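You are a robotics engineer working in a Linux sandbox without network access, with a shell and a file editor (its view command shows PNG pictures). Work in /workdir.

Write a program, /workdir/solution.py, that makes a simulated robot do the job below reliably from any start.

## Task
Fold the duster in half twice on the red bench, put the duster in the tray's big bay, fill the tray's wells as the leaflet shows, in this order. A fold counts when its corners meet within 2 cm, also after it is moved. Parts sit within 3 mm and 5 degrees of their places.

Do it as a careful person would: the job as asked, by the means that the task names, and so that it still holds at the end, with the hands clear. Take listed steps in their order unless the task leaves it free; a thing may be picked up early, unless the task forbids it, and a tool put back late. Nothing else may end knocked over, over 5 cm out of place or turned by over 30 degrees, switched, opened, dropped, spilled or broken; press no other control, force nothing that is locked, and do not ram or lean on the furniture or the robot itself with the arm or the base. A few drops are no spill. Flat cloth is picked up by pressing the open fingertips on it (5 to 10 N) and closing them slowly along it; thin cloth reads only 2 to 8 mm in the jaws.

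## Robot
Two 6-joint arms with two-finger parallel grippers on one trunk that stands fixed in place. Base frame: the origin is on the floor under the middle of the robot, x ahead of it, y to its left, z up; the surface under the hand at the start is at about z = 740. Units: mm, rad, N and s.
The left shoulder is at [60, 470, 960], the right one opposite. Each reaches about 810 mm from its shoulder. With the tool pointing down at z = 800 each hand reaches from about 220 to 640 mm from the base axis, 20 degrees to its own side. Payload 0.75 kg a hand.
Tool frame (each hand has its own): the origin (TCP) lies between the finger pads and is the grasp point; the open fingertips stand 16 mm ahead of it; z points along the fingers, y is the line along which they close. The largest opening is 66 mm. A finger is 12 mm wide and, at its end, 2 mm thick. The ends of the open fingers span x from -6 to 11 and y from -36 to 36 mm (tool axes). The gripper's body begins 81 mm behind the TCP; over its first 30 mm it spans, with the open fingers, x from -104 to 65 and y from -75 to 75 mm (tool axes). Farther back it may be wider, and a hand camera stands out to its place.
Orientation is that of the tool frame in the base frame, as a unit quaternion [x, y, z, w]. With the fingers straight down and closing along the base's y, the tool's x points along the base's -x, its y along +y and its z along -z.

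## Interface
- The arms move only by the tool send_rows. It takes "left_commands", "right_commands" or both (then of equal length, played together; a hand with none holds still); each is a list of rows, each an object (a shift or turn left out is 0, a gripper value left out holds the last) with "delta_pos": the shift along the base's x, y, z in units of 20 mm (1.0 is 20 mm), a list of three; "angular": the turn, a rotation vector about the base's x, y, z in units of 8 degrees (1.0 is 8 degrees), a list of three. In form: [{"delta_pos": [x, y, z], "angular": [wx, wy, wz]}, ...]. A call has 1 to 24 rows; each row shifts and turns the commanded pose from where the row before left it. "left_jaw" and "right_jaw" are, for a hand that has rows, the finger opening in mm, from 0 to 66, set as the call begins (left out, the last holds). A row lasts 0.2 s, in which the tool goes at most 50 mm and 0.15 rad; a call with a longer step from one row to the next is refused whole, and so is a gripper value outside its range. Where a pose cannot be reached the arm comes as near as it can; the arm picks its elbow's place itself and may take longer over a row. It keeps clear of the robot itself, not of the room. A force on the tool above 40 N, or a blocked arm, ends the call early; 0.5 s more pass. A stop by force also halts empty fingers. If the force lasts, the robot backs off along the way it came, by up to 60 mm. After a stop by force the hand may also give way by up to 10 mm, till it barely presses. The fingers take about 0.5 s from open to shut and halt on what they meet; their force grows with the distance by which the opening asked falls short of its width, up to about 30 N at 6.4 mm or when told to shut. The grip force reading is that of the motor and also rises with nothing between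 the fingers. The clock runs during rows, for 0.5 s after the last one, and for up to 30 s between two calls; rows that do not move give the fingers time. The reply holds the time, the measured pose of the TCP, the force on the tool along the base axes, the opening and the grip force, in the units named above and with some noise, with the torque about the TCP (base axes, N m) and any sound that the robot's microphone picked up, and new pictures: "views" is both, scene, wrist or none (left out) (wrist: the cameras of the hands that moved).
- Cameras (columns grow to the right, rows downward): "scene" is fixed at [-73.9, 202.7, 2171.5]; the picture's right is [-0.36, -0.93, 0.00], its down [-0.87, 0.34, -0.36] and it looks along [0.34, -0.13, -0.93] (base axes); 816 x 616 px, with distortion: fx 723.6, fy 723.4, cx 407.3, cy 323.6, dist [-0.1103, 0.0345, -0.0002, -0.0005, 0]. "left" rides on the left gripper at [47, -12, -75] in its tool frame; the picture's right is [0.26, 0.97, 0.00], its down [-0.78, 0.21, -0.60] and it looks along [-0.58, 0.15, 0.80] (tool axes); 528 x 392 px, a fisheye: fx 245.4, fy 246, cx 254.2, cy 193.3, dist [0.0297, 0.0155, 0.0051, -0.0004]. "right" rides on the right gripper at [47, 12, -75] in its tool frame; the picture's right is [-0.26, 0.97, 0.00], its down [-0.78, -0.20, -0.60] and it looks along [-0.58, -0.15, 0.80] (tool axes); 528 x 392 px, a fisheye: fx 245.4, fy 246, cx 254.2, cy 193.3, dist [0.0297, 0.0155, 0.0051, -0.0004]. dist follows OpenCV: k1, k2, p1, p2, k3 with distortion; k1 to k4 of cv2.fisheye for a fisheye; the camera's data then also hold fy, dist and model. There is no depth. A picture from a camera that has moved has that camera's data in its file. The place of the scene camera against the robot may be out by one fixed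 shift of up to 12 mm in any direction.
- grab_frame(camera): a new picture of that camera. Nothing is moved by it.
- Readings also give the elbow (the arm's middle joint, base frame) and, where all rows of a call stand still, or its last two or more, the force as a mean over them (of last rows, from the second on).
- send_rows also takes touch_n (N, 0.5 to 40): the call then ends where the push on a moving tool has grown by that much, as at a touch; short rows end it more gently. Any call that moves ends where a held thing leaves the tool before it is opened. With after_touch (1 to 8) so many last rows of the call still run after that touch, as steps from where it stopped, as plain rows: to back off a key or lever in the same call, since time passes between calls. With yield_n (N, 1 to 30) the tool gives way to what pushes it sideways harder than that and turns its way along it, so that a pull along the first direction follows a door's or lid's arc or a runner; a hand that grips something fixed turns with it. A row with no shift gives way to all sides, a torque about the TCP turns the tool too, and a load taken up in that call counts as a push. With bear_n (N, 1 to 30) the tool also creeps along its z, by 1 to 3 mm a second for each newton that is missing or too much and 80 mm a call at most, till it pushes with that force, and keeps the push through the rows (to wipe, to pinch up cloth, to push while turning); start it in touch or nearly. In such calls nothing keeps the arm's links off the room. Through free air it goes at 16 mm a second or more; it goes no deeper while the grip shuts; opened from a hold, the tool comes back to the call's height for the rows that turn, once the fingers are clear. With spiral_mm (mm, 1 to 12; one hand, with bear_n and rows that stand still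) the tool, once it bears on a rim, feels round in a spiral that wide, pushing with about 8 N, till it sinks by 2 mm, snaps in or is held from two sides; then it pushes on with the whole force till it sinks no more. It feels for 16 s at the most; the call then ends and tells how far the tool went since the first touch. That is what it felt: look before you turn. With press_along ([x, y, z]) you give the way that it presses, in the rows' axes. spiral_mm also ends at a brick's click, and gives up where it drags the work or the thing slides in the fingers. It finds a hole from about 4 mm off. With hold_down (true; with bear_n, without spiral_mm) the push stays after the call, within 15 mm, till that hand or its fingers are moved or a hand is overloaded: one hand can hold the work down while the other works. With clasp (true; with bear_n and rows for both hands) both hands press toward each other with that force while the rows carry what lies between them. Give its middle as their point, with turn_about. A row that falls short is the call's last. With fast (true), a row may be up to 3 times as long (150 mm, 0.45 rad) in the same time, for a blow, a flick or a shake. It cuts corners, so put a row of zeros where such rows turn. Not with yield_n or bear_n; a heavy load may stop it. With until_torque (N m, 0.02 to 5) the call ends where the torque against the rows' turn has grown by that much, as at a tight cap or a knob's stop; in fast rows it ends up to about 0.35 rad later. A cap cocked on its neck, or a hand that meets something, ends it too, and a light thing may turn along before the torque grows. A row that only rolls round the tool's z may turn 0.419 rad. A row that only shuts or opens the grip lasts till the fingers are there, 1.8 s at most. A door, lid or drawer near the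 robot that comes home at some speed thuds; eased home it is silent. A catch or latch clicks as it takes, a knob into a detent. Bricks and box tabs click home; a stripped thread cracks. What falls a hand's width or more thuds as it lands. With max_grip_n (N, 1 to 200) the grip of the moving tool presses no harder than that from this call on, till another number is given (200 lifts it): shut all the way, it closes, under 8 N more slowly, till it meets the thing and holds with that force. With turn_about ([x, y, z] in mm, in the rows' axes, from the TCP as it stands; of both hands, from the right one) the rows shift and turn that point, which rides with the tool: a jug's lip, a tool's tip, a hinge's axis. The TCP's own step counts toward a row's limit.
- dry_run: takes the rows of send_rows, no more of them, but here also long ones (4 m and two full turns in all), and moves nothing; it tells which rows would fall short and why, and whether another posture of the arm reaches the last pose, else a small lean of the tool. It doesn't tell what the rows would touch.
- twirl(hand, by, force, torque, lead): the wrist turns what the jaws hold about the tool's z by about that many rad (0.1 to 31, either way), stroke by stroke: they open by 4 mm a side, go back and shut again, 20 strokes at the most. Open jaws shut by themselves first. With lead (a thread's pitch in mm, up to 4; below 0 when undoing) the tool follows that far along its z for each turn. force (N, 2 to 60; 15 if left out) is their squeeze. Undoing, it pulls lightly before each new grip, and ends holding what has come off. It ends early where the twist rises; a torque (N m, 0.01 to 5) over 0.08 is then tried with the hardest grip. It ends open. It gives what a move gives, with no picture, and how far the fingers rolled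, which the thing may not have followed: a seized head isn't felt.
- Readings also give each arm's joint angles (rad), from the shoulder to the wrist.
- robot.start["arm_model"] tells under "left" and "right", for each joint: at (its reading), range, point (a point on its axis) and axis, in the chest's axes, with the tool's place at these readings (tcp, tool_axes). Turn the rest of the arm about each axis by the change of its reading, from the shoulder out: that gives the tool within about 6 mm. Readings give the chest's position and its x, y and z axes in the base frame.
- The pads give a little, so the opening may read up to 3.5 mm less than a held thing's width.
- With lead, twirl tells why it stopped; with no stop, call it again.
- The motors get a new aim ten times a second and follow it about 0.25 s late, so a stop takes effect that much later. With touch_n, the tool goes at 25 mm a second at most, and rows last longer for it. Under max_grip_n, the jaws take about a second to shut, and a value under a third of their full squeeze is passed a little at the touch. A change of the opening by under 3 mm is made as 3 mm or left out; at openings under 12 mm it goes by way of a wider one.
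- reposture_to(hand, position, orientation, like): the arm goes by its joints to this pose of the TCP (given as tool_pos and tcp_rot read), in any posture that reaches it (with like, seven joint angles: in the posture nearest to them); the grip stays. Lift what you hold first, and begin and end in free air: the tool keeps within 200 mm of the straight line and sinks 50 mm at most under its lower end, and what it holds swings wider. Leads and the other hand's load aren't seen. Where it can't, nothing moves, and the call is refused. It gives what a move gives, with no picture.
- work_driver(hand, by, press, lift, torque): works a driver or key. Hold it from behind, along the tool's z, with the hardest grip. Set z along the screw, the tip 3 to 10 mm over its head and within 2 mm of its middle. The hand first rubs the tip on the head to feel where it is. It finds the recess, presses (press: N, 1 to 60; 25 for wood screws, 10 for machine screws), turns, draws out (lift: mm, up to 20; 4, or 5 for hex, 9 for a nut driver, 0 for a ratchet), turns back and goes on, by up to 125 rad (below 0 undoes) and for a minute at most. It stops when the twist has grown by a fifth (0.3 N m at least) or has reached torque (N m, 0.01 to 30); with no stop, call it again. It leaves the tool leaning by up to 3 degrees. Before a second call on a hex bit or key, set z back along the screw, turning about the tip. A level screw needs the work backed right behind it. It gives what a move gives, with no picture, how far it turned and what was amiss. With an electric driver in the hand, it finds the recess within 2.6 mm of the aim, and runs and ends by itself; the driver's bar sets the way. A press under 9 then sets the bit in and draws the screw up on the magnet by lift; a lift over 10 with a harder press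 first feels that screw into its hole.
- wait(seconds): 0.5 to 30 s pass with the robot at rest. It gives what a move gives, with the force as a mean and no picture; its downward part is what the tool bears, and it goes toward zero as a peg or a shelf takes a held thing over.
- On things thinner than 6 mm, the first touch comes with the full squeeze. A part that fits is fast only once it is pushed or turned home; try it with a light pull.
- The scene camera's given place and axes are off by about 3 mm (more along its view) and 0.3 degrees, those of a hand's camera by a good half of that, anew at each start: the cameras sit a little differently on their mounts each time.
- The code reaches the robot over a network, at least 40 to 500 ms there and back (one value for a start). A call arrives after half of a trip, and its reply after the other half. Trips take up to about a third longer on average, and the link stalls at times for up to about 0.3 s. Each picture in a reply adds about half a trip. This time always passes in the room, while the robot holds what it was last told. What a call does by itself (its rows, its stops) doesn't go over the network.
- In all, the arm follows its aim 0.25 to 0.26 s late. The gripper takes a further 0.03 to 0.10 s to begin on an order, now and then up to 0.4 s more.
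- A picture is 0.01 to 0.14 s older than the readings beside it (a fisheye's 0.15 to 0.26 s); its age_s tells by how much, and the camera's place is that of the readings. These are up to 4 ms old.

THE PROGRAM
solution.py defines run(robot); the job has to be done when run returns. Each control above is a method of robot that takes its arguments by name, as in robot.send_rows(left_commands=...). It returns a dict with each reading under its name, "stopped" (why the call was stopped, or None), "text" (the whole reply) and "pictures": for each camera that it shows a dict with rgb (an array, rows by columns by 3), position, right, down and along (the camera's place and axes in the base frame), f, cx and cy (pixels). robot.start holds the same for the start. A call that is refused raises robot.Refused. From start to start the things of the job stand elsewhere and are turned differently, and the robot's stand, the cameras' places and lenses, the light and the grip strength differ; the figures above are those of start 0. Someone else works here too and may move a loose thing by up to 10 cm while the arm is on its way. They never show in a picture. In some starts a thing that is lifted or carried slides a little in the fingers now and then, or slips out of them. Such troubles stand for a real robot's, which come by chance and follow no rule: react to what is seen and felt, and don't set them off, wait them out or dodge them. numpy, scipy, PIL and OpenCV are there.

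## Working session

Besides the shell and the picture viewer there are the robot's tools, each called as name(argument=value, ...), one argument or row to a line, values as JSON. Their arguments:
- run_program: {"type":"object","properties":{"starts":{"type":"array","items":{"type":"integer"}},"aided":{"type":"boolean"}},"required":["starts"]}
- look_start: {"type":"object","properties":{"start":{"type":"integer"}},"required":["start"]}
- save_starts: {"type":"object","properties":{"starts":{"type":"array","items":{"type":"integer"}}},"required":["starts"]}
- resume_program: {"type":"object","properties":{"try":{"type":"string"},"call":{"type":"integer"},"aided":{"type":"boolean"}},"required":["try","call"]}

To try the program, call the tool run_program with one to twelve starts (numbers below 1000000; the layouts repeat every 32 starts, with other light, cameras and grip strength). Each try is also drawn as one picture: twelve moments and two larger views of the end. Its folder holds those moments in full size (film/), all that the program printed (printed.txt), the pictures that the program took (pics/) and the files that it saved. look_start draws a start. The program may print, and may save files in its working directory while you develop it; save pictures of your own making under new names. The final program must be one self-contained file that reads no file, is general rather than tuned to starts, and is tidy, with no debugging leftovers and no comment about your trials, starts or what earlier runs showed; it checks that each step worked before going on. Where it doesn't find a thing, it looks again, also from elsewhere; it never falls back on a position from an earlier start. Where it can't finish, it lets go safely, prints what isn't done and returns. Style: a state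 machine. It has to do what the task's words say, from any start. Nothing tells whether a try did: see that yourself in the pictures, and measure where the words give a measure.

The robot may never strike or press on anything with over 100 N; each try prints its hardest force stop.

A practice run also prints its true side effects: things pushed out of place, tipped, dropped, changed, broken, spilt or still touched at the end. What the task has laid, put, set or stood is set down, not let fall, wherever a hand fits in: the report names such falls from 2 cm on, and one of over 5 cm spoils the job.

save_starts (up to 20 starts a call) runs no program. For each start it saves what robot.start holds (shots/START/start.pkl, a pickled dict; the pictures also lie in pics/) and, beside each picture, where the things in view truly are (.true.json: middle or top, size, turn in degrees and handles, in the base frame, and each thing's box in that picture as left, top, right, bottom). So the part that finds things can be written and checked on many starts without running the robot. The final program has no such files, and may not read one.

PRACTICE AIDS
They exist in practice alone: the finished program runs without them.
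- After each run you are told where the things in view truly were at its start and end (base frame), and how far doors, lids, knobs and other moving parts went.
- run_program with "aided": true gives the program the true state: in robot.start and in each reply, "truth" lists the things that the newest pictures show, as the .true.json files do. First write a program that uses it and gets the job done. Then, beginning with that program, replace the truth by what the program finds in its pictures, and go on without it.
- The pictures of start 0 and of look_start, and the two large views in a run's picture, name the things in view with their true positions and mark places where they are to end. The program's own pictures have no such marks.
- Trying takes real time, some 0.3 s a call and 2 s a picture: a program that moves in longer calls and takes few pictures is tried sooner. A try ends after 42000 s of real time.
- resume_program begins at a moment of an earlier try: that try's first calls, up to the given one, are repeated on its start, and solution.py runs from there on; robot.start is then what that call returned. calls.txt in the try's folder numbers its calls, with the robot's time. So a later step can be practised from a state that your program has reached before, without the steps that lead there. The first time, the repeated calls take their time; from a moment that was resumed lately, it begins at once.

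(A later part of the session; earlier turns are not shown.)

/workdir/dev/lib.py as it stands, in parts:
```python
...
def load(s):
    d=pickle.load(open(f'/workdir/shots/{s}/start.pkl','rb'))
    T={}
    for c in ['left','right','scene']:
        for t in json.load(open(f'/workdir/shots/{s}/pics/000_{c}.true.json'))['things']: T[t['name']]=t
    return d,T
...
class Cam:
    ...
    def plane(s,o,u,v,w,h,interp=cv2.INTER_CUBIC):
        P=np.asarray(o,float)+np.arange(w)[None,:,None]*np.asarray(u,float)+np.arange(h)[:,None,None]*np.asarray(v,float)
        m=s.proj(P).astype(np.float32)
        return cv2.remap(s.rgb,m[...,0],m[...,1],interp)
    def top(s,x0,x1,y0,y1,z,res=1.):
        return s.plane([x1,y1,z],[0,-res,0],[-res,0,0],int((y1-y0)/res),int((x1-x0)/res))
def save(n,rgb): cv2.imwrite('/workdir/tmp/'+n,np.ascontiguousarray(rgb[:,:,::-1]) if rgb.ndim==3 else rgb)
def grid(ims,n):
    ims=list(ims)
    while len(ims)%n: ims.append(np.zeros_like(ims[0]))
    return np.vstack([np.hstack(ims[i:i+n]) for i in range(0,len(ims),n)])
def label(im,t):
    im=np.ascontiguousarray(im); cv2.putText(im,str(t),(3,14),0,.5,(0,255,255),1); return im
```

View /workdir/tmp/a.png

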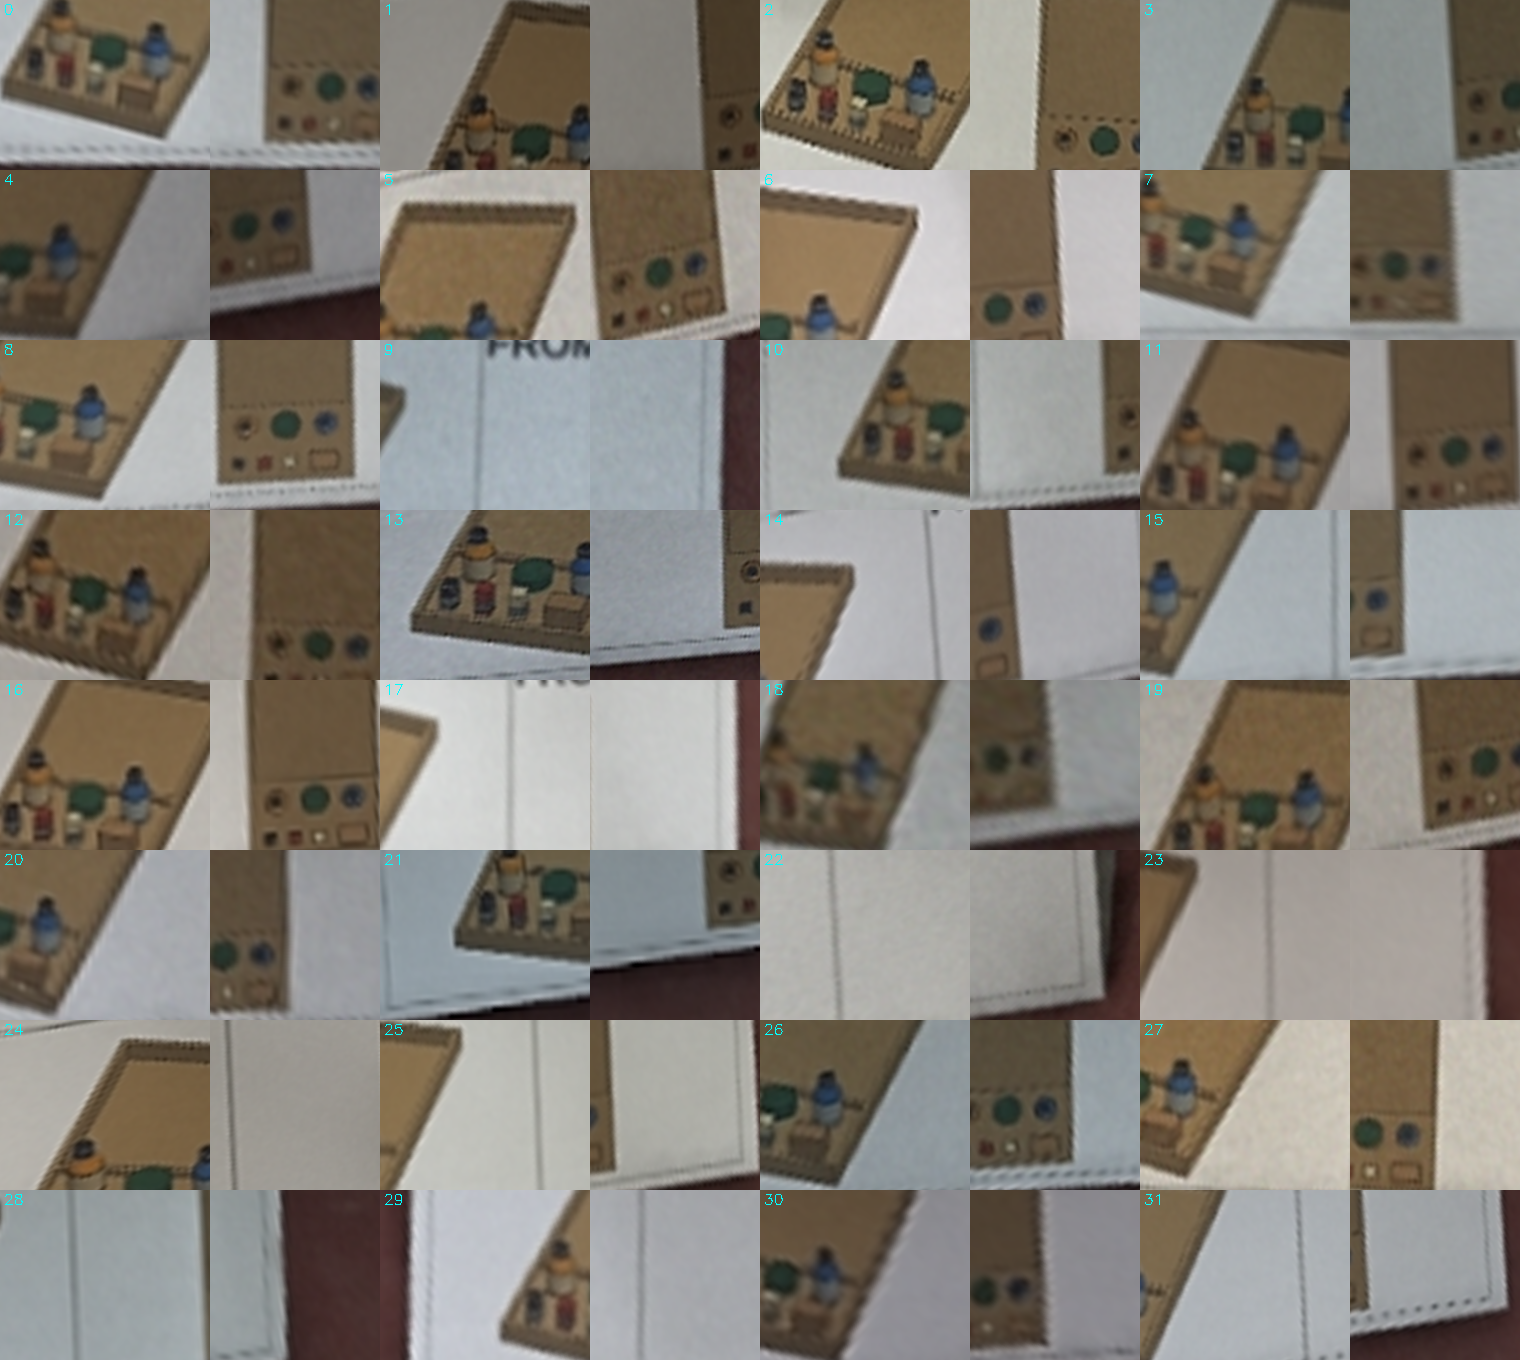

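```bash
cd /workdir/dev; python3 -c "
from lib import *
C=np.array([[282,-121,275],[270,-545,275],[121,-543,1],[140,-116,0.]])
ims=[]
for s in [1,4,5,6,9,10,14,15,17,18,20,22,23,24,25,26,27,28,29,30,31]:
    d,T=load(s);c=Cam(d['pictures']['scene']);o=np.array(T['red bench']['top'])
    im=c.plane(o+C[0]-(C[1]-C[0])*.35,(C[1]-C[0])/600,(C[3]-C[0])/450,520,500)
    ims.append(label(im[300:470],s))
save('a.png',grid(ims,3))
ims=[]
for s in [2,15,31]:
    d,T=load(s);c=Cam(d['pictures']['scene']);o=np.array(T['wooden kit tray']['centre'])
    ims.append(c.top(o[0]-200,o[0]+200,o[1]-130,o[1]+130,766,.5))
save('b.png',grid(ims,3))
"; cat ../shots/16/pics/000_scene.true.json | tr '}' '\n' | grep -i -E "bay|tray"
```

```text
, {"name": "tray's big bay", "top": [531.0, -305.0, 748.0], "size": [212.0, 210.0], "yaw": -90.0
, {"name": "wooden kit tray", "centre": [468.0, -305.0, 756.0], "size": [232.0, 356.0, 32.0], "yaw": -90.0, "tilt": 0, "foot_top_z": [740.0, 772.0], "box": [484, 207, 615, 379]
```

View /workdir/tmp/a.png

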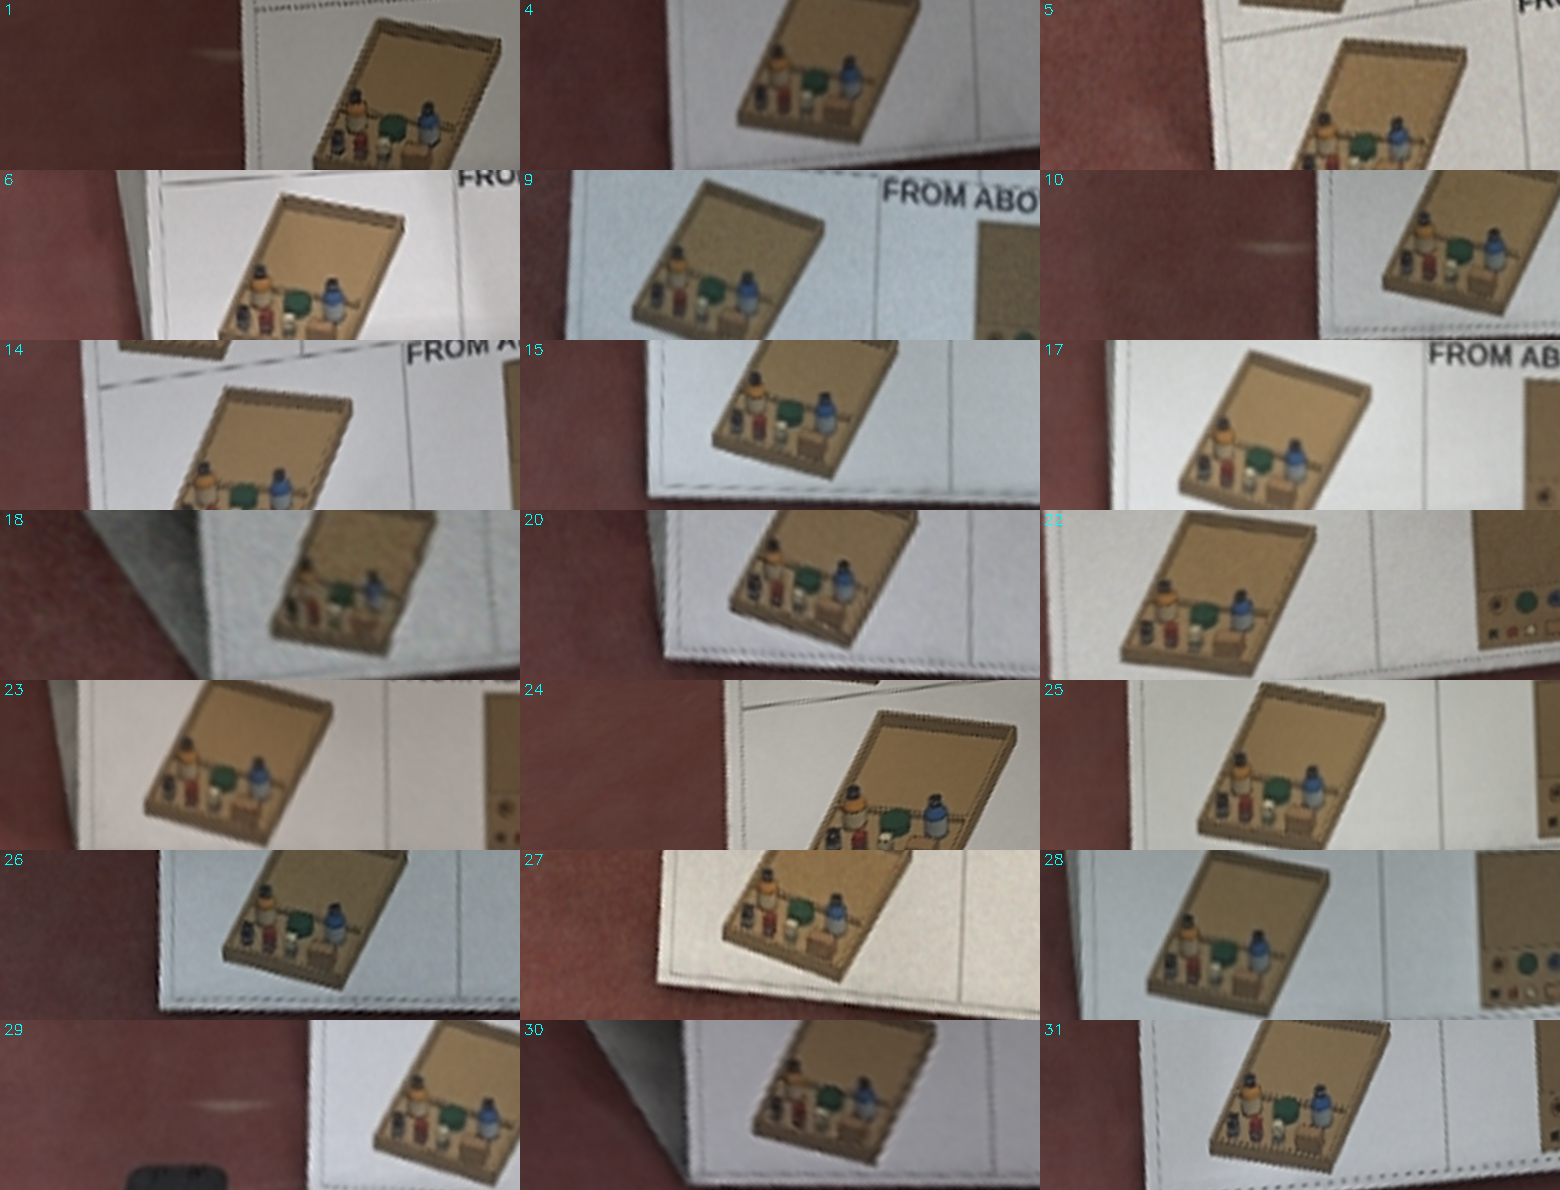

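look_start(
  start=2,
)

```text
t: 0.0
left_tool_pos: [388.5, 257.6, 999.3]
left_tcp_rot: [0.0, 1.0, 0.004, -0.005]
left_ft_force: [-0.3, -0.1, 0.6]
left_torque: [0.03, 0.06, -0.02]
left_finger_gap: 65.9
left_grip_force: 0.0
left_joint angles: [0.574, 0.131, 0.0, 1.611, 0.0, 1.414, 0.574]
left_elbow: [142.1, 417.0, 1250.1]
right_tool_pos: [278.6, -80.4, 1083.2]
right_tcp_rot: [0.0, 1.0, -0.005, -0.003]
right_ft_force: [-0.3, 1.4, -0.6]
right_torque: [-0.03, 0.02, 0.01]
right_finger_gap: 65.9
right_grip_force: 0.1
right_joint angles: [1.059, 0.337, 0.0, 1.035, 0.0, 1.784, 1.059]
right_elbow: [136.1, -334.8, 1223.0]
chest position: [0.2, 0.0, 960.0]
chest axes: [[1.0, 0.0, 0.0], [0.0, 1.0, 0.0], [0.0, 0.0, 1.0]]
pictures: runs/003_start2/pics/000_scene.png, runs/003_start2/pics/000_right.png, runs/003_start2/pics/000_left.png
```

```bash
cd /workdir; cat > solution.py <<'E'
import numpy as np, pickle, time
from scipy.spatial.transform import Rotation as Rot
DOWN=np.diag([-1.,1,-1])
def ori(yaw=0,pitch=0,roll=0):
    return Rot.from_euler('ZYX',[yaw,pitch,roll],degrees=True).as_matrix()@DOWN
LOG=[]
def run(robot):
    st={'r':robot.start}
    def log(tag,r,h):
        LOG.append((tag,h,r)); st['r']=r
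        print(tag,'t',r['t'],r[h+'_tool_pos'],np.round(np.degrees((Rot.from_quat(r[h+'_tcp_rot'])*Rot.from_matrix(DOWN).inv()).as_rotvec()),1),'F',r[h+'_ft_force'],r[h+'_finger_gap'],r['stopped'],round(time.time()-t0,1))
    t0=time.time()
    cmd={h:[np.array(robot.start[h+'_tool_pos']),Rot.from_quat(robot.start[h+'_tcp_rot']).as_matrix()] for h in('left','right')}
    def go(h,p,R,views='none',step=40,**k):
        d=np.array(p)-cmd[h][0]; w=Rot.from_matrix(R@cmd[h][1].T).as_rotvec()
        n=int(max(1,np.ceil(np.linalg.norm(d)/step),np.ceil(np.linalg.norm(w)/.14)))
        rows=[{'delta_pos':list(d/n/20),'angular':list(np.degrees(w)/n/8)}]*n+[{'delta_pos':[0,0,0]}]*2
        r=robot.send_rows(**{h+'_commands':rows},views=views,**k)
        cmd[h]=[np.array(p,float),R]; log(str(p),r,h); return r
    h='right'
    for i in range(3):
        r=robot.send_rows(right_commands=[{'delta_pos':[0,0,0]}]); log('zero',r,h)
    print(r['text'])
    go('left',[300,600,1000],ori())
    go(h,[430,0,930],ori(0,30),'both')
    go(h,[500,-50,830],ori(0,30),'wrist')
    go(h,[380,-305,950],ori(0,0),'wrist')
    go(h,[380,-305,880],ori(0,30),'wrist')
    go(h,[350,-305,830],ori(0,0),'wrist')
    go(h,[350,-305,830],ori(90,0),'wrist')
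    go(h,[350,-305,830],ori(-90,0),'wrist')
    go(h,[400,-130,830],ori(-90,0),'wrist')
    go(h,[350,-130,800],ori(0,0),'wrist')
    for i in range(6):
        go(h,[350+i+1,-130,800],ori(0,0))
    for i in range(6):
        go(h,[355-i,-130,800],ori(0,0))
    r=go(h,[350,-130,730],ori(0,0),'wrist',step=5,touch_n=5)
    print(r['text'])
    r=robot.wait(seconds=1); log('wait',r,h)
    r=robot.send_rows(right_commands=[{'delta_pos':[0,0,0]}]*5,bear_n=7); log('bear',r,h); print(r['text'])
    r=robot.send_rows(right_commands=[{'delta_pos':[0,0,0]}]); log('zero',r,h)
    r=robot.send_rows(right_commands=[{'delta_pos':[0,0,1]}]*3); log('up60',r,h)
    print(robot.dry_run(right_commands=[{'delta_pos':[0,20,0]}]))
    pickle.dump(LOG,open('log.pkl','wb'))
E
```

```text
(no output)
```

run_program(
  starts=[2],
  aided=true,
)

```text
start 2: the program crashed; ended at 21 s after 11 calls; force stops 0; side effects: none; picture: runs/004_start2/film.png
truly, at the start (base frame, mm): duster middle [424.0, 24.0, 756.0], its own corners [[374.0, 139.0, 741.0], [428.0, 52.0, 741.0], [540.0, -75.0, 741.0], [369.0, -31.0, 741.0]], 28% lying open; red bench top [590.0, 0.0, 740.0], turned -90.0 degrees; tray's big bay top [531.0, -305.0, 748.0], turned -90.0 degrees; oil bottle middle [562.0, 277.0, 785.0], turned 127.0 degrees; beeswax tin middle [434.0, 355.0, 758.0], turned -161.0 degrees; soap bottle middle [307.0, 137.0, 785.0], turned 36.0 degrees; black filler stick middle [438.0, 263.0, 768.0], turned -83.0 degrees; red filler stick middle [629.0, 354.0, 768.0], turned 22.0 degrees; cream filler stick middle [547.0, 397.0, 768.0], turned 122.0 degrees; cork rubber middle [761.0, 399.0, 765.0], turned -66.0 degrees; wooden kit tray middle [468.0, -305.0, 756.0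], turned -90.0 degrees
truly, at the end (base frame, mm): duster middle [424.0, 24.0, 756.0], its own corners [[374.0, 139.0, 741.0], [428.0, 52.0, 741.0], [540.0, -75.0, 741.0], [369.0, -31.0, 741.0]], 28% lying open; red bench top [590.0, 0.0, 740.0], turned -90.0 degrees; tray's big bay top [531.0, -305.0, 748.0], turned -90.0 degrees; oil bottle middle [562.0, 277.0, 785.0], turned 127.0 degrees; beeswax tin middle [434.0, 355.0, 758.0], turned -161.0 degrees; soap bottle middle [307.0, 137.0, 785.0], turned 36.0 degrees; black filler stick middle [438.0, 263.0, 768.0], turned -83.0 degrees; red filler stick middle [629.0, 354.0, 768.0], turned 22.0 degrees; cream filler stick middle [547.0, 397.0, 768.0], turned 122.0 degrees; cork rubber middle [761.0, 399.0, 765.0], turned -66.0 degrees; wooden kit tray middle [468.0, -305.0, 756.0], turned -90.0 degrees
zero t 1.4 [278.5, -80.3, 1083.2] [-0.6  0.3  0. ] F [-0.5, -1.1, 0.0] 65.9 None 0.8
zero t 2.3 [278.5, -80.3, 1083.2] [-0.6  0.3  0. ] F [-0.9, -1.3, -0.2] 65.9 None 1.3
zero t 3.2 [278.5, -80.3, 1083.2] [-0.6  0.3  0. ] F [-0.4, -1.4, 0.2] 65.9 None 1.8
t: 3.2
left_tool_pos: [388.7, 257.9, 999.2]
left_tcp_rot: [0.0, 1.0, 0.004, -0.004]
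left_ft_force: [-0.5, 1.5, 0.3]
left_mean force: [-0.44, 0.6, 0.18]
left_torque: [-0.03, 0.05, -0.02]
left_finger_gap: 65.9
left_grip_force: 0.1
left_joint angles: [0.574, 0.131, 0.0, 1.611, -0.002, 1.414, 0.574]
left_elbow: [142.1, 417.0, 1250.1]
right_tool_pos: [278.5, -80.3, 1083.2]
right_tcp_rot: [0.0, 1.0, -0.005, -0.003]
right_ft_force: [-0.4, -1.4, 0.2]
right_mean force: [-0.88, -1.11, -0.9]
right_torque: [0.04, -0.07, 0.0]
right_finger_gap: 65.9
right_grip_force: 0.2
right_joint angles: [1.059, 0.337, 0.0, 1.035, 0.002, 1.784, 1.059]
right_elbow: [136.1, -334.8, 1223.0]
right joints allow a turn about the tool's z of: [1.92, -4.014]
chest position: [0.2, 0.0, 960.0]
chest axes: [[1.0, 0.0, 0.0], [0.0, 1.0, 0.0], [0.0, 0.0, 1.0]]
[300, 600, 1000] t 6.1 [298.3, 596.9, 1000.8] [-1.1  0.3  0.1] F [-0.4, -1.6, -1.8] 65.9 None 3.5
[430, 0, 930] t 7.9 [358.4, -38.3, 1002.5] [-0.1 16.2 -0.1] F [-1.9, -1.7, 0.1] 65.9 None 6.1
[500, -50, 830] t 10.2 [427.2, -90.4, 898.2] [-0.2 16.9 -0.3] F [4.0, 4.6, 3.0] 65.9 None 7.9
[380, -305, 950] t 13.0 [310.4, -343.0, 1022.0] [  0.  -12.7   0. ] F [4.1, 2.5, 1.6] 65.9 None 10.1
[380, -305, 880] t 15.0 [306.3, -345.0, 955.4] [ 0.5 16.1 -0.1] F [-5.7, -1.9, -1.1] 65.9 None 12.1
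[350, -305, 830] t 17.0 [279.2, -346.1, 903.4] [ -0.1 -12.7   0.1] F [3.9, 2.2, -0.2] 65.9 None 13.8
[350, -305, 830] t 20.6 [275.4, -345.9, 905.8] [12.1 -9.9 89.4] F [-5.3, -1.2, -0.6] 65.9 None 16.3
Traceback (most recent call last):
  File "solution.py", line 31, in run
    go(h,[350,-305,830],ori(-90,0),'wrist')
    ~~^^^^^^^^^^^^^^^^^^^^^^^^^^^^^^^^^^^^^
  File "solution.py", line 18, in go
    r=robot.send_rows(**{h+'_commands':rows},views=views,**k)
Refused: the rows must be a list of 1 to 24 entries
```

```bash
cd /workdir; ls -R runs/004_start2 | head -60; cat runs/004_start2/calls.txt | cut -c1-600
```

```text
runs/004_start2:
calls.txt
film
film.png
pics
printed.txt
solution.py

runs/004_start2/film:
00_0s.png
01_0s.png
02_6s.png
03_6s.png
04_8s.png
05_8s.png
06_13s.png
07_13s.png
08_21s.png
09_21s.png
10_21s.png
11_21s.png

runs/004_start2/pics:
000_left.json
000_left.png
000_right.json
000_right.png
000_scene.json
000_scene.png
006_right.json
006_right.png
006_scene.json
006_scene.png
007_right.json
007_right.png
008_right.json
008_right.png
010_right.json
010_right.png
011_right.json
011_right.png
012_right.json
012_right.png
1 1.4 s send_rows
2 2.3 s send_rows
3 3.2 s send_rows
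4 6.1 s send_rows
5 7.9 s send_rows
6 10.2 s send_rows
7 13.0 s send_rows
8 15.0 s send_rows
9 17.0 s send_rows
10 20.6 s send_rows
```

```bash
cd /workdir; python3 - <<'E'
s=open('solution.py').read()
s=s.replace("    t0=time.time()\n","""        for l in r['text'].split('\\n'):
            if not l.startswith(('t:','left_','right_','chest','pictures')) and 'joints allow' not in l: print('     ',l[:300])
    t0=time.time()
""")
s=s.replace("    go(h,[350,-305,830],ori(-90,0),'wrist')\n","    go(h,[350,-305,830],ori(0,0),'wrist')\n    go(h,[350,-305,830],ori(-90,0),'wrist')\n")
s=s.replace("[350,-130,730],ori(0,0),'wrist',step=5","[350,-130,730],ori(0,0),'wrist',step=5")
open('solution.py','w').write(s)
E
```

```text
(no output)
```

run_program(
  starts=[2],
)

```text
start 2: the program ran to its end; ended at 59 s after 32 calls; force stops 0; side effects: none; picture: runs/005_start2/film.png
truly, at the start (base frame, mm): duster middle [424.0, 24.0, 756.0], its own corners [[374.0, 139.0, 741.0], [428.0, 52.0, 741.0], [540.0, -75.0, 741.0], [369.0, -31.0, 741.0]], 28% lying open; red bench top [590.0, 0.0, 740.0], turned -90.0 degrees; tray's big bay top [531.0, -305.0, 748.0], turned -90.0 degrees; oil bottle middle [562.0, 277.0, 785.0], turned 127.0 degrees; beeswax tin middle [434.0, 355.0, 758.0], turned -161.0 degrees; soap bottle middle [307.0, 137.0, 785.0], turned 36.0 degrees; black filler stick middle [438.0, 263.0, 768.0], turned -83.0 degrees; red filler stick middle [629.0, 354.0, 768.0], turned 22.0 degrees; cream filler stick middle [547.0, 397.0, 768.0], turned 122.0 degrees; cork rubber middle [761.0, 399.0, 765.0], turned -66.0 degrees; wooden kit tray middle [468.0, -305.0, 756.0], turned -90.0 degrees
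truly, at the end (base frame, mm): duster middle [424.0, 24.0, 756.0], its own corners [[374.0, 139.0, 741.0], [428.0, 52.0, 741.0], [540.0, -75.0, 741.0], [369.0, -31.0, 741.0]], 28% lying open; red bench top [590.0, 0.0, 740.0], turned -90.0 degrees; tray's big bay top [531.0, -305.0, 748.0], turned -90.0 degrees; oil bottle middle [562.0, 277.0, 785.0], turned 127.0 degrees; beeswax tin middle [434.0, 355.0, 758.0], turned -161.0 degrees; soap bottle middle [307.0, 137.0, 785.0], turned 36.0 degrees; black filler stick middle [438.0, 263.0, 768.0], turned -83.0 degrees; red filler stick middle [629.0, 354.0, 768.0], turned 22.0 degrees; cream filler stick middle [547.0, 397.0, 768.0], turned 122.0 degrees; cork rubber middle [761.0, 399.0, 765.0], turned -66.0 degrees; wooden kit tray middle [468.0, -305.0, 756.0], turned -90.0 degrees
[278.8, -170.1, 808.9] [  0.6 -14.   -0.1] F [1.2, 1.2, 3.2] 65.9 None 40.2
t: 53.2
left_tool_pos: [298.4, 597.0, 1000.9]
left_tcp_rot: [-0.001, 1.0, -0.01, -0.003]
left_ft_force: [-0.6, -0.4, -1.8]
left_mean force: [-0.72, -0.85, -1.55]
left_torque: [0.0, 0.08, 0.03]
left_finger_gap: 65.9
left_grip_force: 0.1
left_joint angles: [-0.499, -0.26, 0.0, 2.049, 0.014, 1.37, -0.501]
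left_elbow: [42.8, 460.0, 1264.9]
right_tool_pos: [278.8, -170.1, 808.9]
right_tcp_rot: [0.001, 0.993, 0.005, 0.122]
right_ft_force: [1.2, 1.2, 3.2]
right_mean force: [0.67, 0.97, 2.23]
right_torque: [-0.14, 0.06, -0.1]
right_finger_gap: 65.9
right_grip_force: 0.1
right_joint angles: [1.051, 0.302, 0.0, 2.122, -0.361, 0.616, 1.337]
right_elbow: [133.1, -343.0, 1229.1]
right joints allow a turn about the tool's z of: [1.745, -4.363]
chest position: [0.2, 0.0, 960.0]
chest axes: [[1.0, 0.0, 0.0], [0.0, 1.0, 0.0], [0.0, 0.0, 1.0]]
wait t 55.1 [278.8, -170.1, 808.8] [  0.6 -14.   -0.1] F [0.3, 1.3, 3.1] 65.9 None 41.1
bear t 56.8 [281.0, -170.2, 793.7] [  0.3 -13.9   0.1] F [-0.5, -0.5, 2.7] 65.9 None 42.6
t: 56.8
left_tool_pos: [298.4, 597.0, 1001.0]
left_tcp_rot: [-0.001, 1.0, -0.01, -0.003]
left_ft_force: [-1.1, -0.7, -1.7]
left_mean force: [-0.87, -0.86, -1.64]
left_torque: [-0.03, 0.06, 0.01]
left_finger_gap: 65.9
left_grip_force: 0.1
left_joint angles: [-0.499, -0.26, 0.0, 2.049, 0.014, 1.37, -0.501]
left_elbow: [42.8, 460.0, 1264.9]
right_tool_pos: [281.0, -170.2, 793.7]
right_tcp_rot: [-0.001, 0.993, 0.003, 0.121]
right_ft_force: [-0.5, -0.5, 2.7]
right_mean force: [-0.01, 0.25, 2.64]
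right_torque: [-0.15, 0.06, -0.06]
right_finger_gap: 65.9
right_grip_force: 0.1
right_joint angles: [1.045, 0.346, 0.0, 2.122, -0.38, 0.578, 1.351]
right_elbow: [139.2, -334.0, 1221.8]
right joints allow a turn about the tool's z of: [1.571, -4.363]
chest position: [0.2, 0.0, 960.0]
chest axes: [[1.0, 0.0, 0.0], [0.0, 1.0, 0.0], [0.0, 0.0, 1.0]]
zero t 57.7 [281.0, -170.2, 793.6] [  0.5 -13.9   0.2] F [-0.8, 0.3, 2.2] 65.9 None 43.1
up60 t 59.0 [277.2, -176.0, 837.3] [ -1.4 -12.9   0.5] F [-1.7, -0.5, -3.7] 65.9 None 43.8
{'stopped': None, 'text': 'right hand would fall short: row 1 (row 1: joint 2 at its end (1 is at the shoulder); short by 123.0 mm and 0.0 rad; no clear posture reaches the last pose from here)', 'right hand would fall short': 'row 1 (row 1: joint 2 at its end (1 is at the shoulder); short by 123.0 mm and 0.0 rad; no clear posture reaches the last pose from here)', 'pictures': {}}
```

```bash
cd /workdir; grep -v -E "^(left_|right_|chest|t:)" runs/005_start2/printed.txt | cut -c1-260 | head -50
```

```text
zero t 1.4 [278.5, -80.3, 1083.2] [-0.6  0.3  0. ] F [-0.5, -1.1, 0.0] 65.9 None 0.7
zero t 2.3 [278.5, -80.3, 1083.2] [-0.6  0.3  0. ] F [-0.9, -1.3, -0.2] 65.9 None 1.2
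zero t 3.2 [278.5, -80.3, 1083.2] [-0.6  0.3  0. ] F [-0.4, -1.4, 0.2] 65.9 None 1.7
right joints allow a turn about the tool's z of: [1.92, -4.014]
[300, 600, 1000] t 6.1 [298.3, 596.9, 1000.8] [-1.1  0.3  0.1] F [-0.4, -1.6, -1.8] 65.9 None 3.3
[430, 0, 930] t 7.9 [358.2, -38.4, 1002.7] [ 0.  16.2 -0.2] F [-2.0, -1.9, -0.1] 65.9 None 6.3
      right hand out of reach, approached as far as the arm can: row 4 (row 4: joint 5 at its end (1 is at the shoulder); short by 29.0 mm and 0.07 rad)
[500, -50, 830] t 10.0 [427.3, -89.7, 901.4] [ 0.  16.6 -0.3] F [3.0, 3.6, 3.2] 65.9 None 8.2
[380, -305, 950] t 12.8 [310.0, -342.5, 1021.9] [  0.3 -12.7   0. ] F [4.2, 2.5, 1.5] 65.9 None 10.8
[380, -305, 880] t 14.8 [306.7, -345.4, 955.3] [ 0.5 16.3 -0.2] F [-5.8, -1.9, -1.2] 65.9 None 12.8
[350, -305, 830] t 16.8 [278.8, -346.3, 903.8] [  0.  -12.7   0.2] F [3.9, 2.2, 0.0] 65.9 None 14.7
[350, -305, 830] t 20.5 [275.4, -345.4, 905.7] [ 12.  -10.   89.4] F [-5.1, -1.6, -0.7] 65.9 None 17.4
[350, -305, 830] t 24.1 [276.5, -346.4, 905.9] [  0.6 -13.9   0. ] F [-3.5, -1.5, -0.9] 65.9 None 20.0
[350, -305, 830] t 27.7 [276.3, -346.1, 906.2] [-10.8 -11.6 -89.2] F [-4.4, -2.2, -1.3] 65.9 None 22.8
[400, -130, 830] t 29.9 [327.3, -172.2, 904.4] [-11.2 -11.6 -89.2] F [-3.5, -5.2, 0.5] 65.9 None 24.9
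[350, -130, 800] t 33.5 [278.6, -173.7, 865.9] [ -1.1 -13.2  -0.3] F [2.9, 4.7, -1.8] 65.9 None 27.5
[351, -130, 800] t 34.9 [278.4, -173.6, 865.9] [ -1.1 -13.2  -0.2] F [2.0, 4.0, -1.6] 65.9 None 28.5
[352, -130, 800] t 36.2 [278.4, -173.6, 865.9] [ -1.1 -13.2   0. ] F [2.3, 3.5, -1.8] 65.9 None 29.2
[353, -130, 800] t 37.5 [278.8, -173.9, 865.9] [ -1.1 -13.1   0. ] F [1.1, 2.7, -2.4] 65.9 None 29.9
[354, -130, 800] t 38.9 [279.4, -174.3, 865.8] [ -1.1 -13.1   0. ] F [-0.2, 0.1, -2.4] 65.9 None 30.6
[355, -130, 800] t 40.2 [279.9, -174.7, 865.8] [ -1.1 -13.1   0. ] F [0.4, 1.1, -2.3] 65.9 None 31.6
[356, -130, 800] t 41.5 [280.5, -174.7, 866.3] [ -1.1 -13.1   0. ] F [-0.8, -0.9, -3.0] 65.9 None 32.3
[355, -130, 800] t 42.8 [280.5, -174.7, 866.3] [ -1.1 -13.1   0. ] F [0.5, 0.1, -3.2] 65.9 None 33.0
[354, -130, 800] t 44.1 [280.5, -174.7, 866.3] [ -1.1 -13.1   0. ] F [0.3, -0.4, -1.6] 65.9 None 33.6
[353, -130, 800] t 45.4 [280.1, -174.2, 866.2] [ -1.1 -13.1   0. ] F [0.4, 2.1, -1.5] 65.9 None 34.7
[352, -130, 800] t 46.7 [280.0, -174.1, 866.2] [ -1.1 -13.1   0. ] F [1.4, 3.2, -2.0] 65.9 None 35.4
[351, -130, 800] t 48.0 [278.9, -173.5, 866.4] [ -1.  -13.1   0. ] F [3.1, 3.5, -1.4] 65.9 None 36.1
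[350, -130, 800] t 49.3 [278.1, -172.6, 866.4] [ -1.  -13.1  -0.1] F [4.1, 4.8, -1.2] 65.9 None 36.8
[350, -130, 730] t 53.2 [278.8, -170.1, 808.9] [  0.6 -14.   -0.1] F [1.2, 1.2, 3.2] 65.9 None 40.2
right joints allow a turn about the tool's z of: [1.745, -4.363]
wait t 55.1 [278.8, -170.1, 808.8] [  0.6 -14.   -0.1] F [0.3, 1.3, 3.1] 65.9 None 41.1
bear t 56.8 [281.0, -170.2, 793.7] [  0.3 -13.9   0.1] F [-0.5, -0.5, 2.7] 65.9 None 42.6
right joints allow a turn about the tool's z of: [1.571, -4.363]
zero t 57.7 [281.0, -170.2, 793.6] [  0.5 -13.9   0.2] F [-0.8, 0.3, 2.2] 65.9 None 43.1
up60 t 59.0 [277.2, -176.0, 837.3] [ -1.4 -12.9   0.5] F [-1.7, -0.5, -3.7] 65.9 None 43.8
{'stopped': None, 'text': 'right hand would fall short: row 1 (row 1: joint 2 at its end (1 is at the shoulder); short by 123.0 mm and 0.0 rad; no clear posture reaches the last pose from here)', 'right hand would fall short': 'row 1 (row 1: joint 2 at its end
```

```bash
cd /workdir/dev; python3 -c "
from lib import *
L=pickle.load(open('../runs/005_start2/log.pkl','rb'))
ims=[r['pictures']['right']['rgb'] for t,h,r in L if 'right' in r['pictures']]
print(len(ims))
save('a.png',grid(ims[:9],3))
print([k for k in L[4][2]])
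"
```

```text
11
['stopped', 'text', 't', 'left_tool_pos', 'left_tcp_rot', 'left_ft_force', 'left_torque', 'left_finger_gap', 'left_grip_force', 'left_joint angles', 'left_elbow', 'right_tool_pos', 'right_tcp_rot', 'right_ft_force', 'right_torque', 'right_finger_gap', 'right_grip_force', 'right_joint angles', 'right_elbow', 'right hand out of reach, approached as far as the arm can', "right joints allow a turn about the tool's z of", 'chest position', 'chest axes', 'pictures']
```

View /workdir/tmp/a.png

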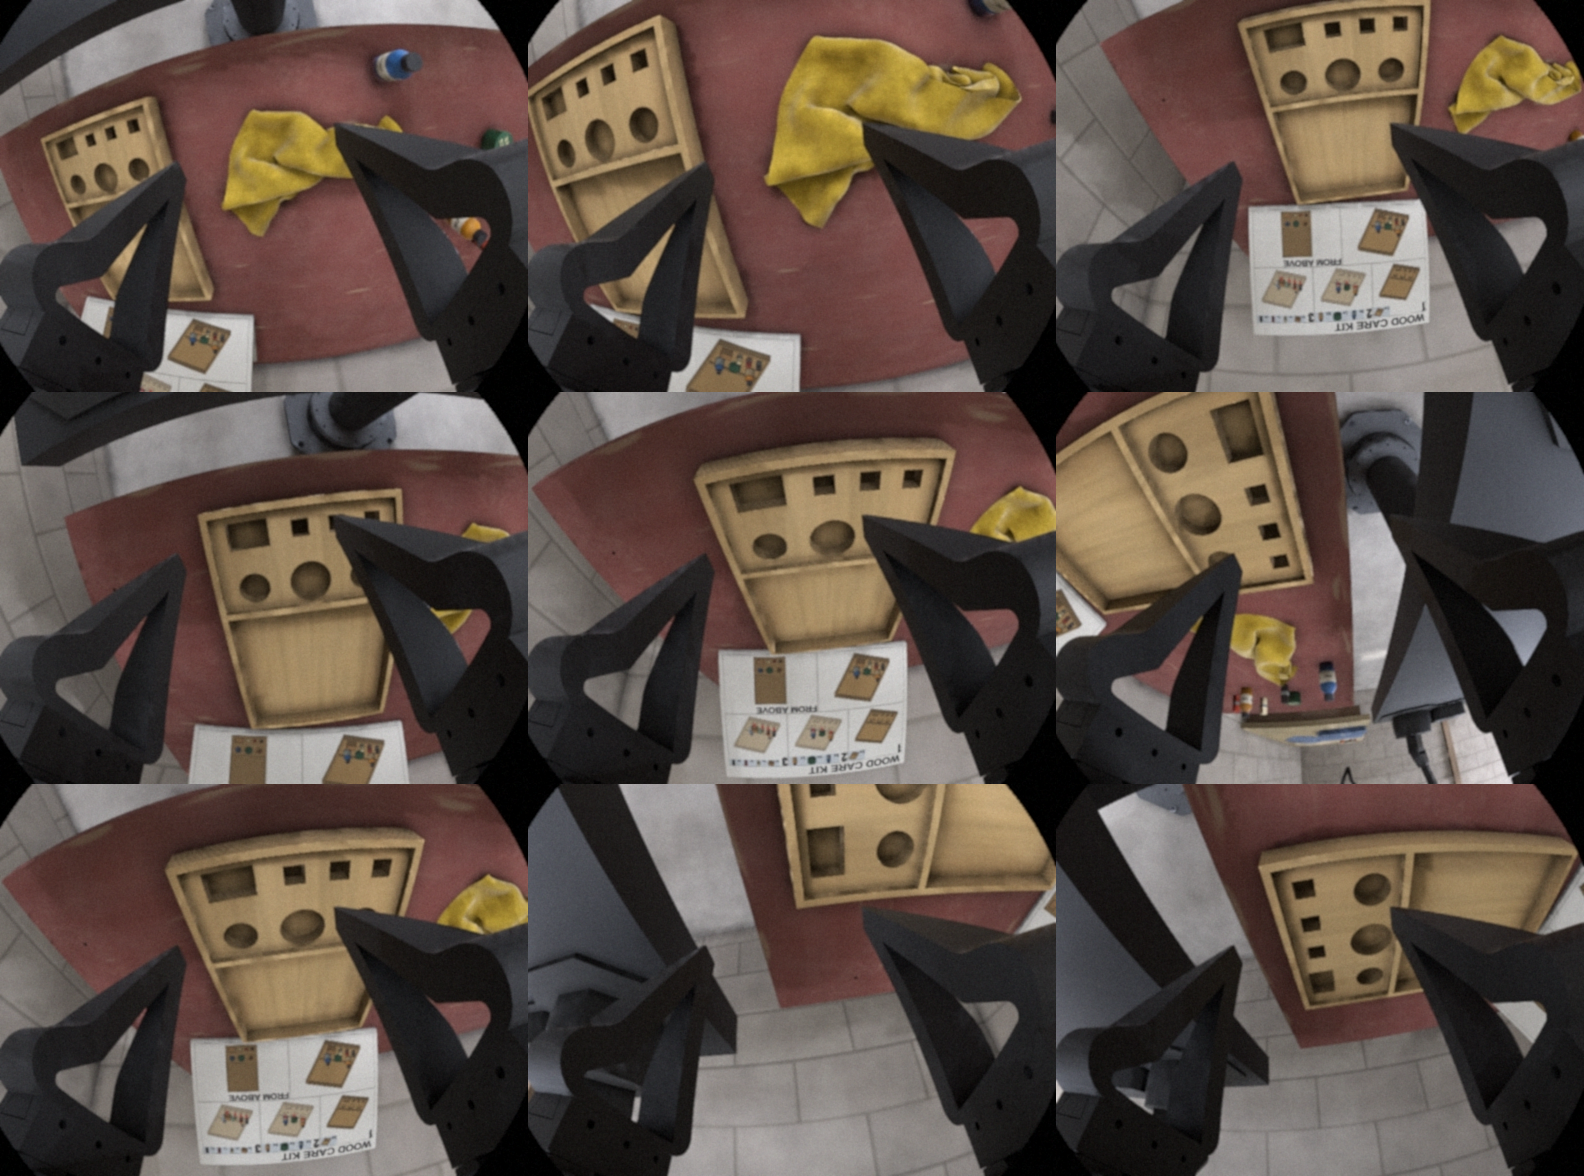

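View /workdir/tmp/b.png

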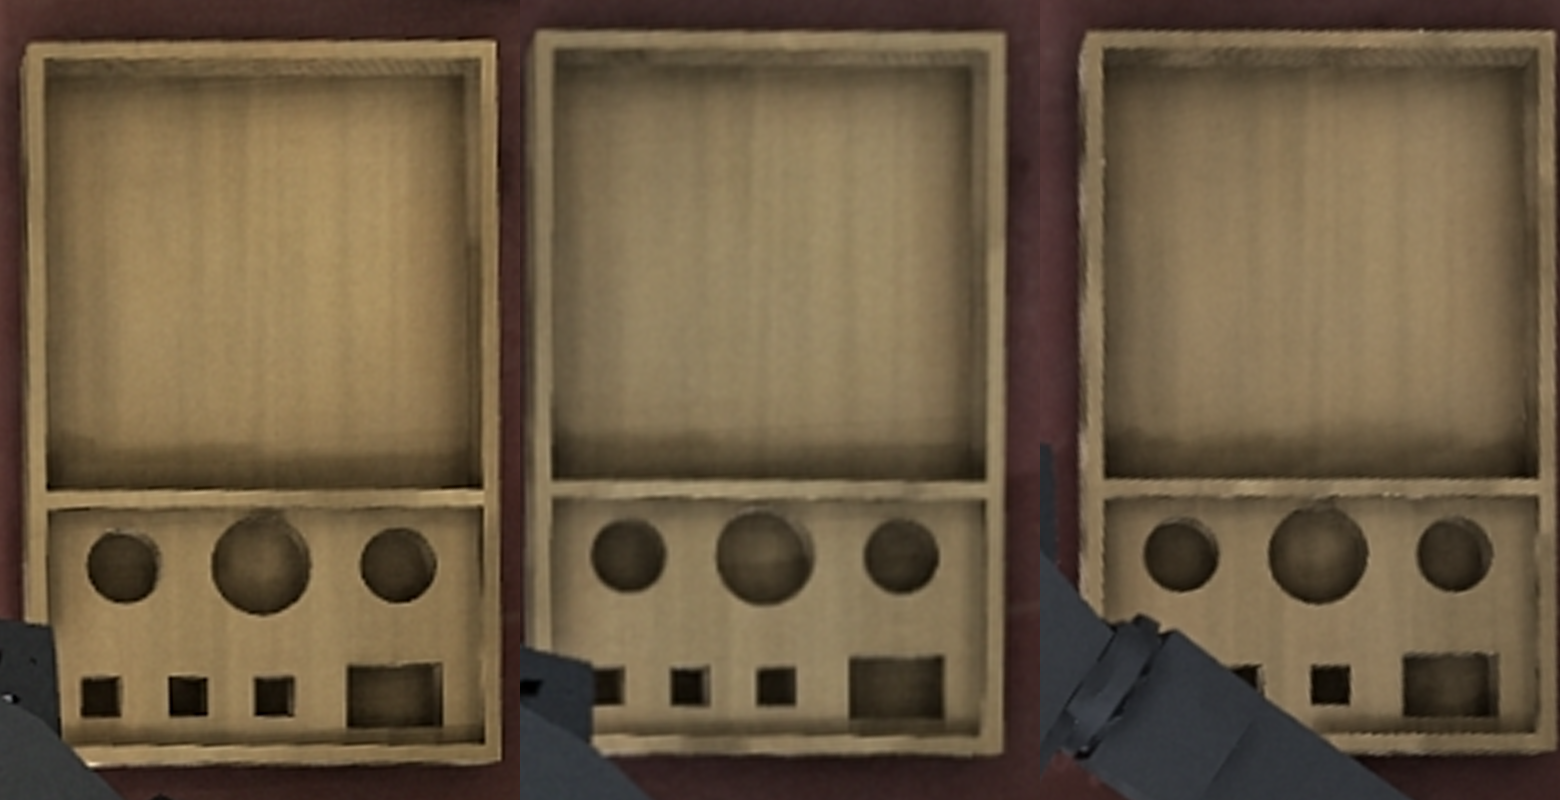

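```bash
cd /workdir; cat > dev/kin.py <<'E'
import numpy as np
from scipy.spatial.transform import Rotation as Rot
DOWN=np.diag([-1.,1,-1])
def rz(a): c,s=np.cos(a),np.sin(a); return np.array([[c,-s,0],[s,c,0],[0,0,1]])
def ry(a): c,s=np.cos(a),np.sin(a); return np.array([[c,0,s],[0,1,0],[-s,0,c]])
def rv(w): return Rot.from_rotvec(w).as_matrix()
def vr(R): return Rot.from_matrix(R).as_rotvec()
SH={'left':np.array([60,470,960.]),'right':np.array([60,-470,960.])}
SG={'left':np.array([-1,1,1,-1,1,-1.]),'right':np.ones(6)}
LO=np.array([-3.05,-1.81,.035,-3.05,-1.83,-3.05]);HI=np.array([3.05,1.2217,3.1,3.05,2.199,3.05])
TL=199.7
def joints(r,h): return np.delete(r[h+'_joint angles'],2)*SG[h]
def chain(h,q):
    R=rz(q[0]);p=SH[h];P=[p,p];A=[R[:,2],R[:,1]]
    R=R@ry(q[1]);p=p+R@[60,0,300];P+=[p];A+=[R[:,1]]
    R=R@ry(q[2]);p=p+R@[0,0,300];P+=[p];A+=[R[:,2]]
    R=R@rz(q[3]);P+=[p];A+=[R[:,1]]
    R=R@ry(q[4]);P+=[p];A+=[R[:,2]]
    R=R@rz(q[5]);return p+R[:,2]*TL,R,np.array(P),np.array(A)
def fk(h,q): return chain(h,q)[:2]
def jac(h,q):
    p,R,P,A=chain(h,q); return np.vstack([np.cross(A,p-P).T,A.T])
def ik(h,p,R):
    w=np.asarray(p)-R[:,2]*TL-SH[h];q0=np.arctan2(w[1],w[0]);r=np.hypot(w[0],w[1]);d=np.hypot(r,w[2]);a=np.hypot(60,300);o=np.arctan2(60,300)
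    c=(d*d-a*a-9e4)/(600*a)
    if abs(c)>1: return None
    e=np.arccos(c);u=np.arctan2(r,w[2])-np.arctan2(300*np.sin(e),a+300*c)
    q1=u-o;q2=e+o;M=(rz(q0)@ry(q1+q2)).T@R
    q=np.array([q0,q1,q2,np.arctan2(M[1,2],M[0,2]),np.arccos(np.clip(M[2,2],-1,1)),np.arctan2(M[2,1],-M[2,0])])
    return q if (q>LO+.02).all() and (q<HI-.02).all() else None
def ori(h,p,yaw=0,lean=0):
    a=np.arctan2(p[1]-SH[h][1],p[0]-60)
    return rv(np.array([np.sin(a),-np.cos(a),0])*np.radians(lean))@rz(np.radians(yaw))@DOWN
E
cat > dev/exp1.py <<'E'
import pickle
def run(robot):
    LOG=[(None,robot.start)]
    H=('left','right')
    cmd={h:[np.array(robot.start[h+'_tool_pos']),Rot.from_quat(robot.start[h+'_tcp_rot']).as_matrix()] for h in H}
    rng=np.random.default_rng(1)
    for it in range(45):
        new={}
        for h in H:
            while True:
                if h=='right': p=rng.uniform([300,-480,870],[560,-80,1000]); yaw=np.degrees(np.arctan2(-330-p[1],560-p[0]))+rng.uniform(-40,40)
                else: p=rng.uniform([280,150,900],[620,500,1050]); yaw=rng.uniform(-110,60)
                R=ori(h,p,yaw,rng.uniform(-25,30))@rv(rng.normal(0,.1,3))
                w=vr(R@cmd[h][1].T)
                if np.linalg.norm(w)<2.5 and all(ik(h,cmd[h][0]+(p-cmd[h][0])*t,rv(w*t)@cmd[h][1]) is not None for t in np.linspace(0,1,12)): break
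            new[h]=[p,R]
        if np.linalg.norm(new['left'][0]-new['right'][0])<300: continue
        n=int(max(max(np.ceil(np.linalg.norm(new[h][0]-cmd[h][0])/40),np.ceil(np.linalg.norm(vr(new[h][1]@cmd[h][1].T))/.14)) for h in H))
        k={h+'_commands':[{'delta_pos':list((new[h][0]-cmd[h][0])/n/20),'angular':list(np.degrees(vr(new[h][1]@cmd[h][1].T))/n/8)}]*n+[{'delta_pos':[0,0,0]}]*4 for h in H}
        r=robot.send_rows(views='wrist',**k); cmd=new
        LOG.append((cmd,r))
        for l in r['text'].split('\n'):
            if not l.startswith(('t:','left_','right_','chest','pictures')) and 'joints allow' not in l: print(it,l[:300])
    pickle.dump(LOG,open('log.pkl','wb'))
E
cat dev/kin.py dev/exp1.py > solution.py; cd dev; python3 -c "
from kin import *;from lib import *
L=pickle.load(open('../runs/005_start2/log.pkl','rb'))
for t,h,r in L[2:12]:
    q=joints(r,h);p,R=fk(h,q);R2=Rot.from_quat(r[h+'_tcp_rot']).as_matrix();print((p-r[h+'_tool_pos']).round(1),np.degrees(vr(R@R2.T)).round(2),(ik(h,p,R)-q).round(4) if ik(h,p,R) is not None else None)
"
```

```text
[ 0.1  0.2 -0.3] [-0.09  0.16  0.02] [ 0. -0.  0. -0. -0.  0.]
[ 0.3  0.  -0.1] [-0.02  0.15 -0.06] [ 0. -0.  0. -0.  0.  0.]
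[-0.4  0.6 -0.1] [ 0.02 -0.01  0.08] [ 0. -0.  0. -0. -0. -0.]
[-0.1  0.2 -0.4] [-0.03  0.06  0.11] [-0. -0.  0.  0. -0. -0.]
[0.1 0.7 0.6] [-0.02  0.04  0.12] [ 0. -0. -0.  0.  0.  0.]
[-0.   0.2  0. ] [0.   0.09 0.12] [-0. -0. -0. -0.  0.  0.]
[-0.2  0.6 -0.5] [-0.02  0.07  0.01] [-0.  0.  0.  0.  0. -0.]
[ 0.7 -0.4  0.3] [-0.06 -0.08  0.06] [ 0.  0.  0.  0. -0. -0.]
[0.6 0.5 0.6] [ 0.09 -0.1   0.06] [ 0. -0.  0.  0.  0.  0.]
[ 0.1  0.1 -0. ] [-0.04  0.12  0.1 ] [0. 0. 0. 0. 0. 0.]
```

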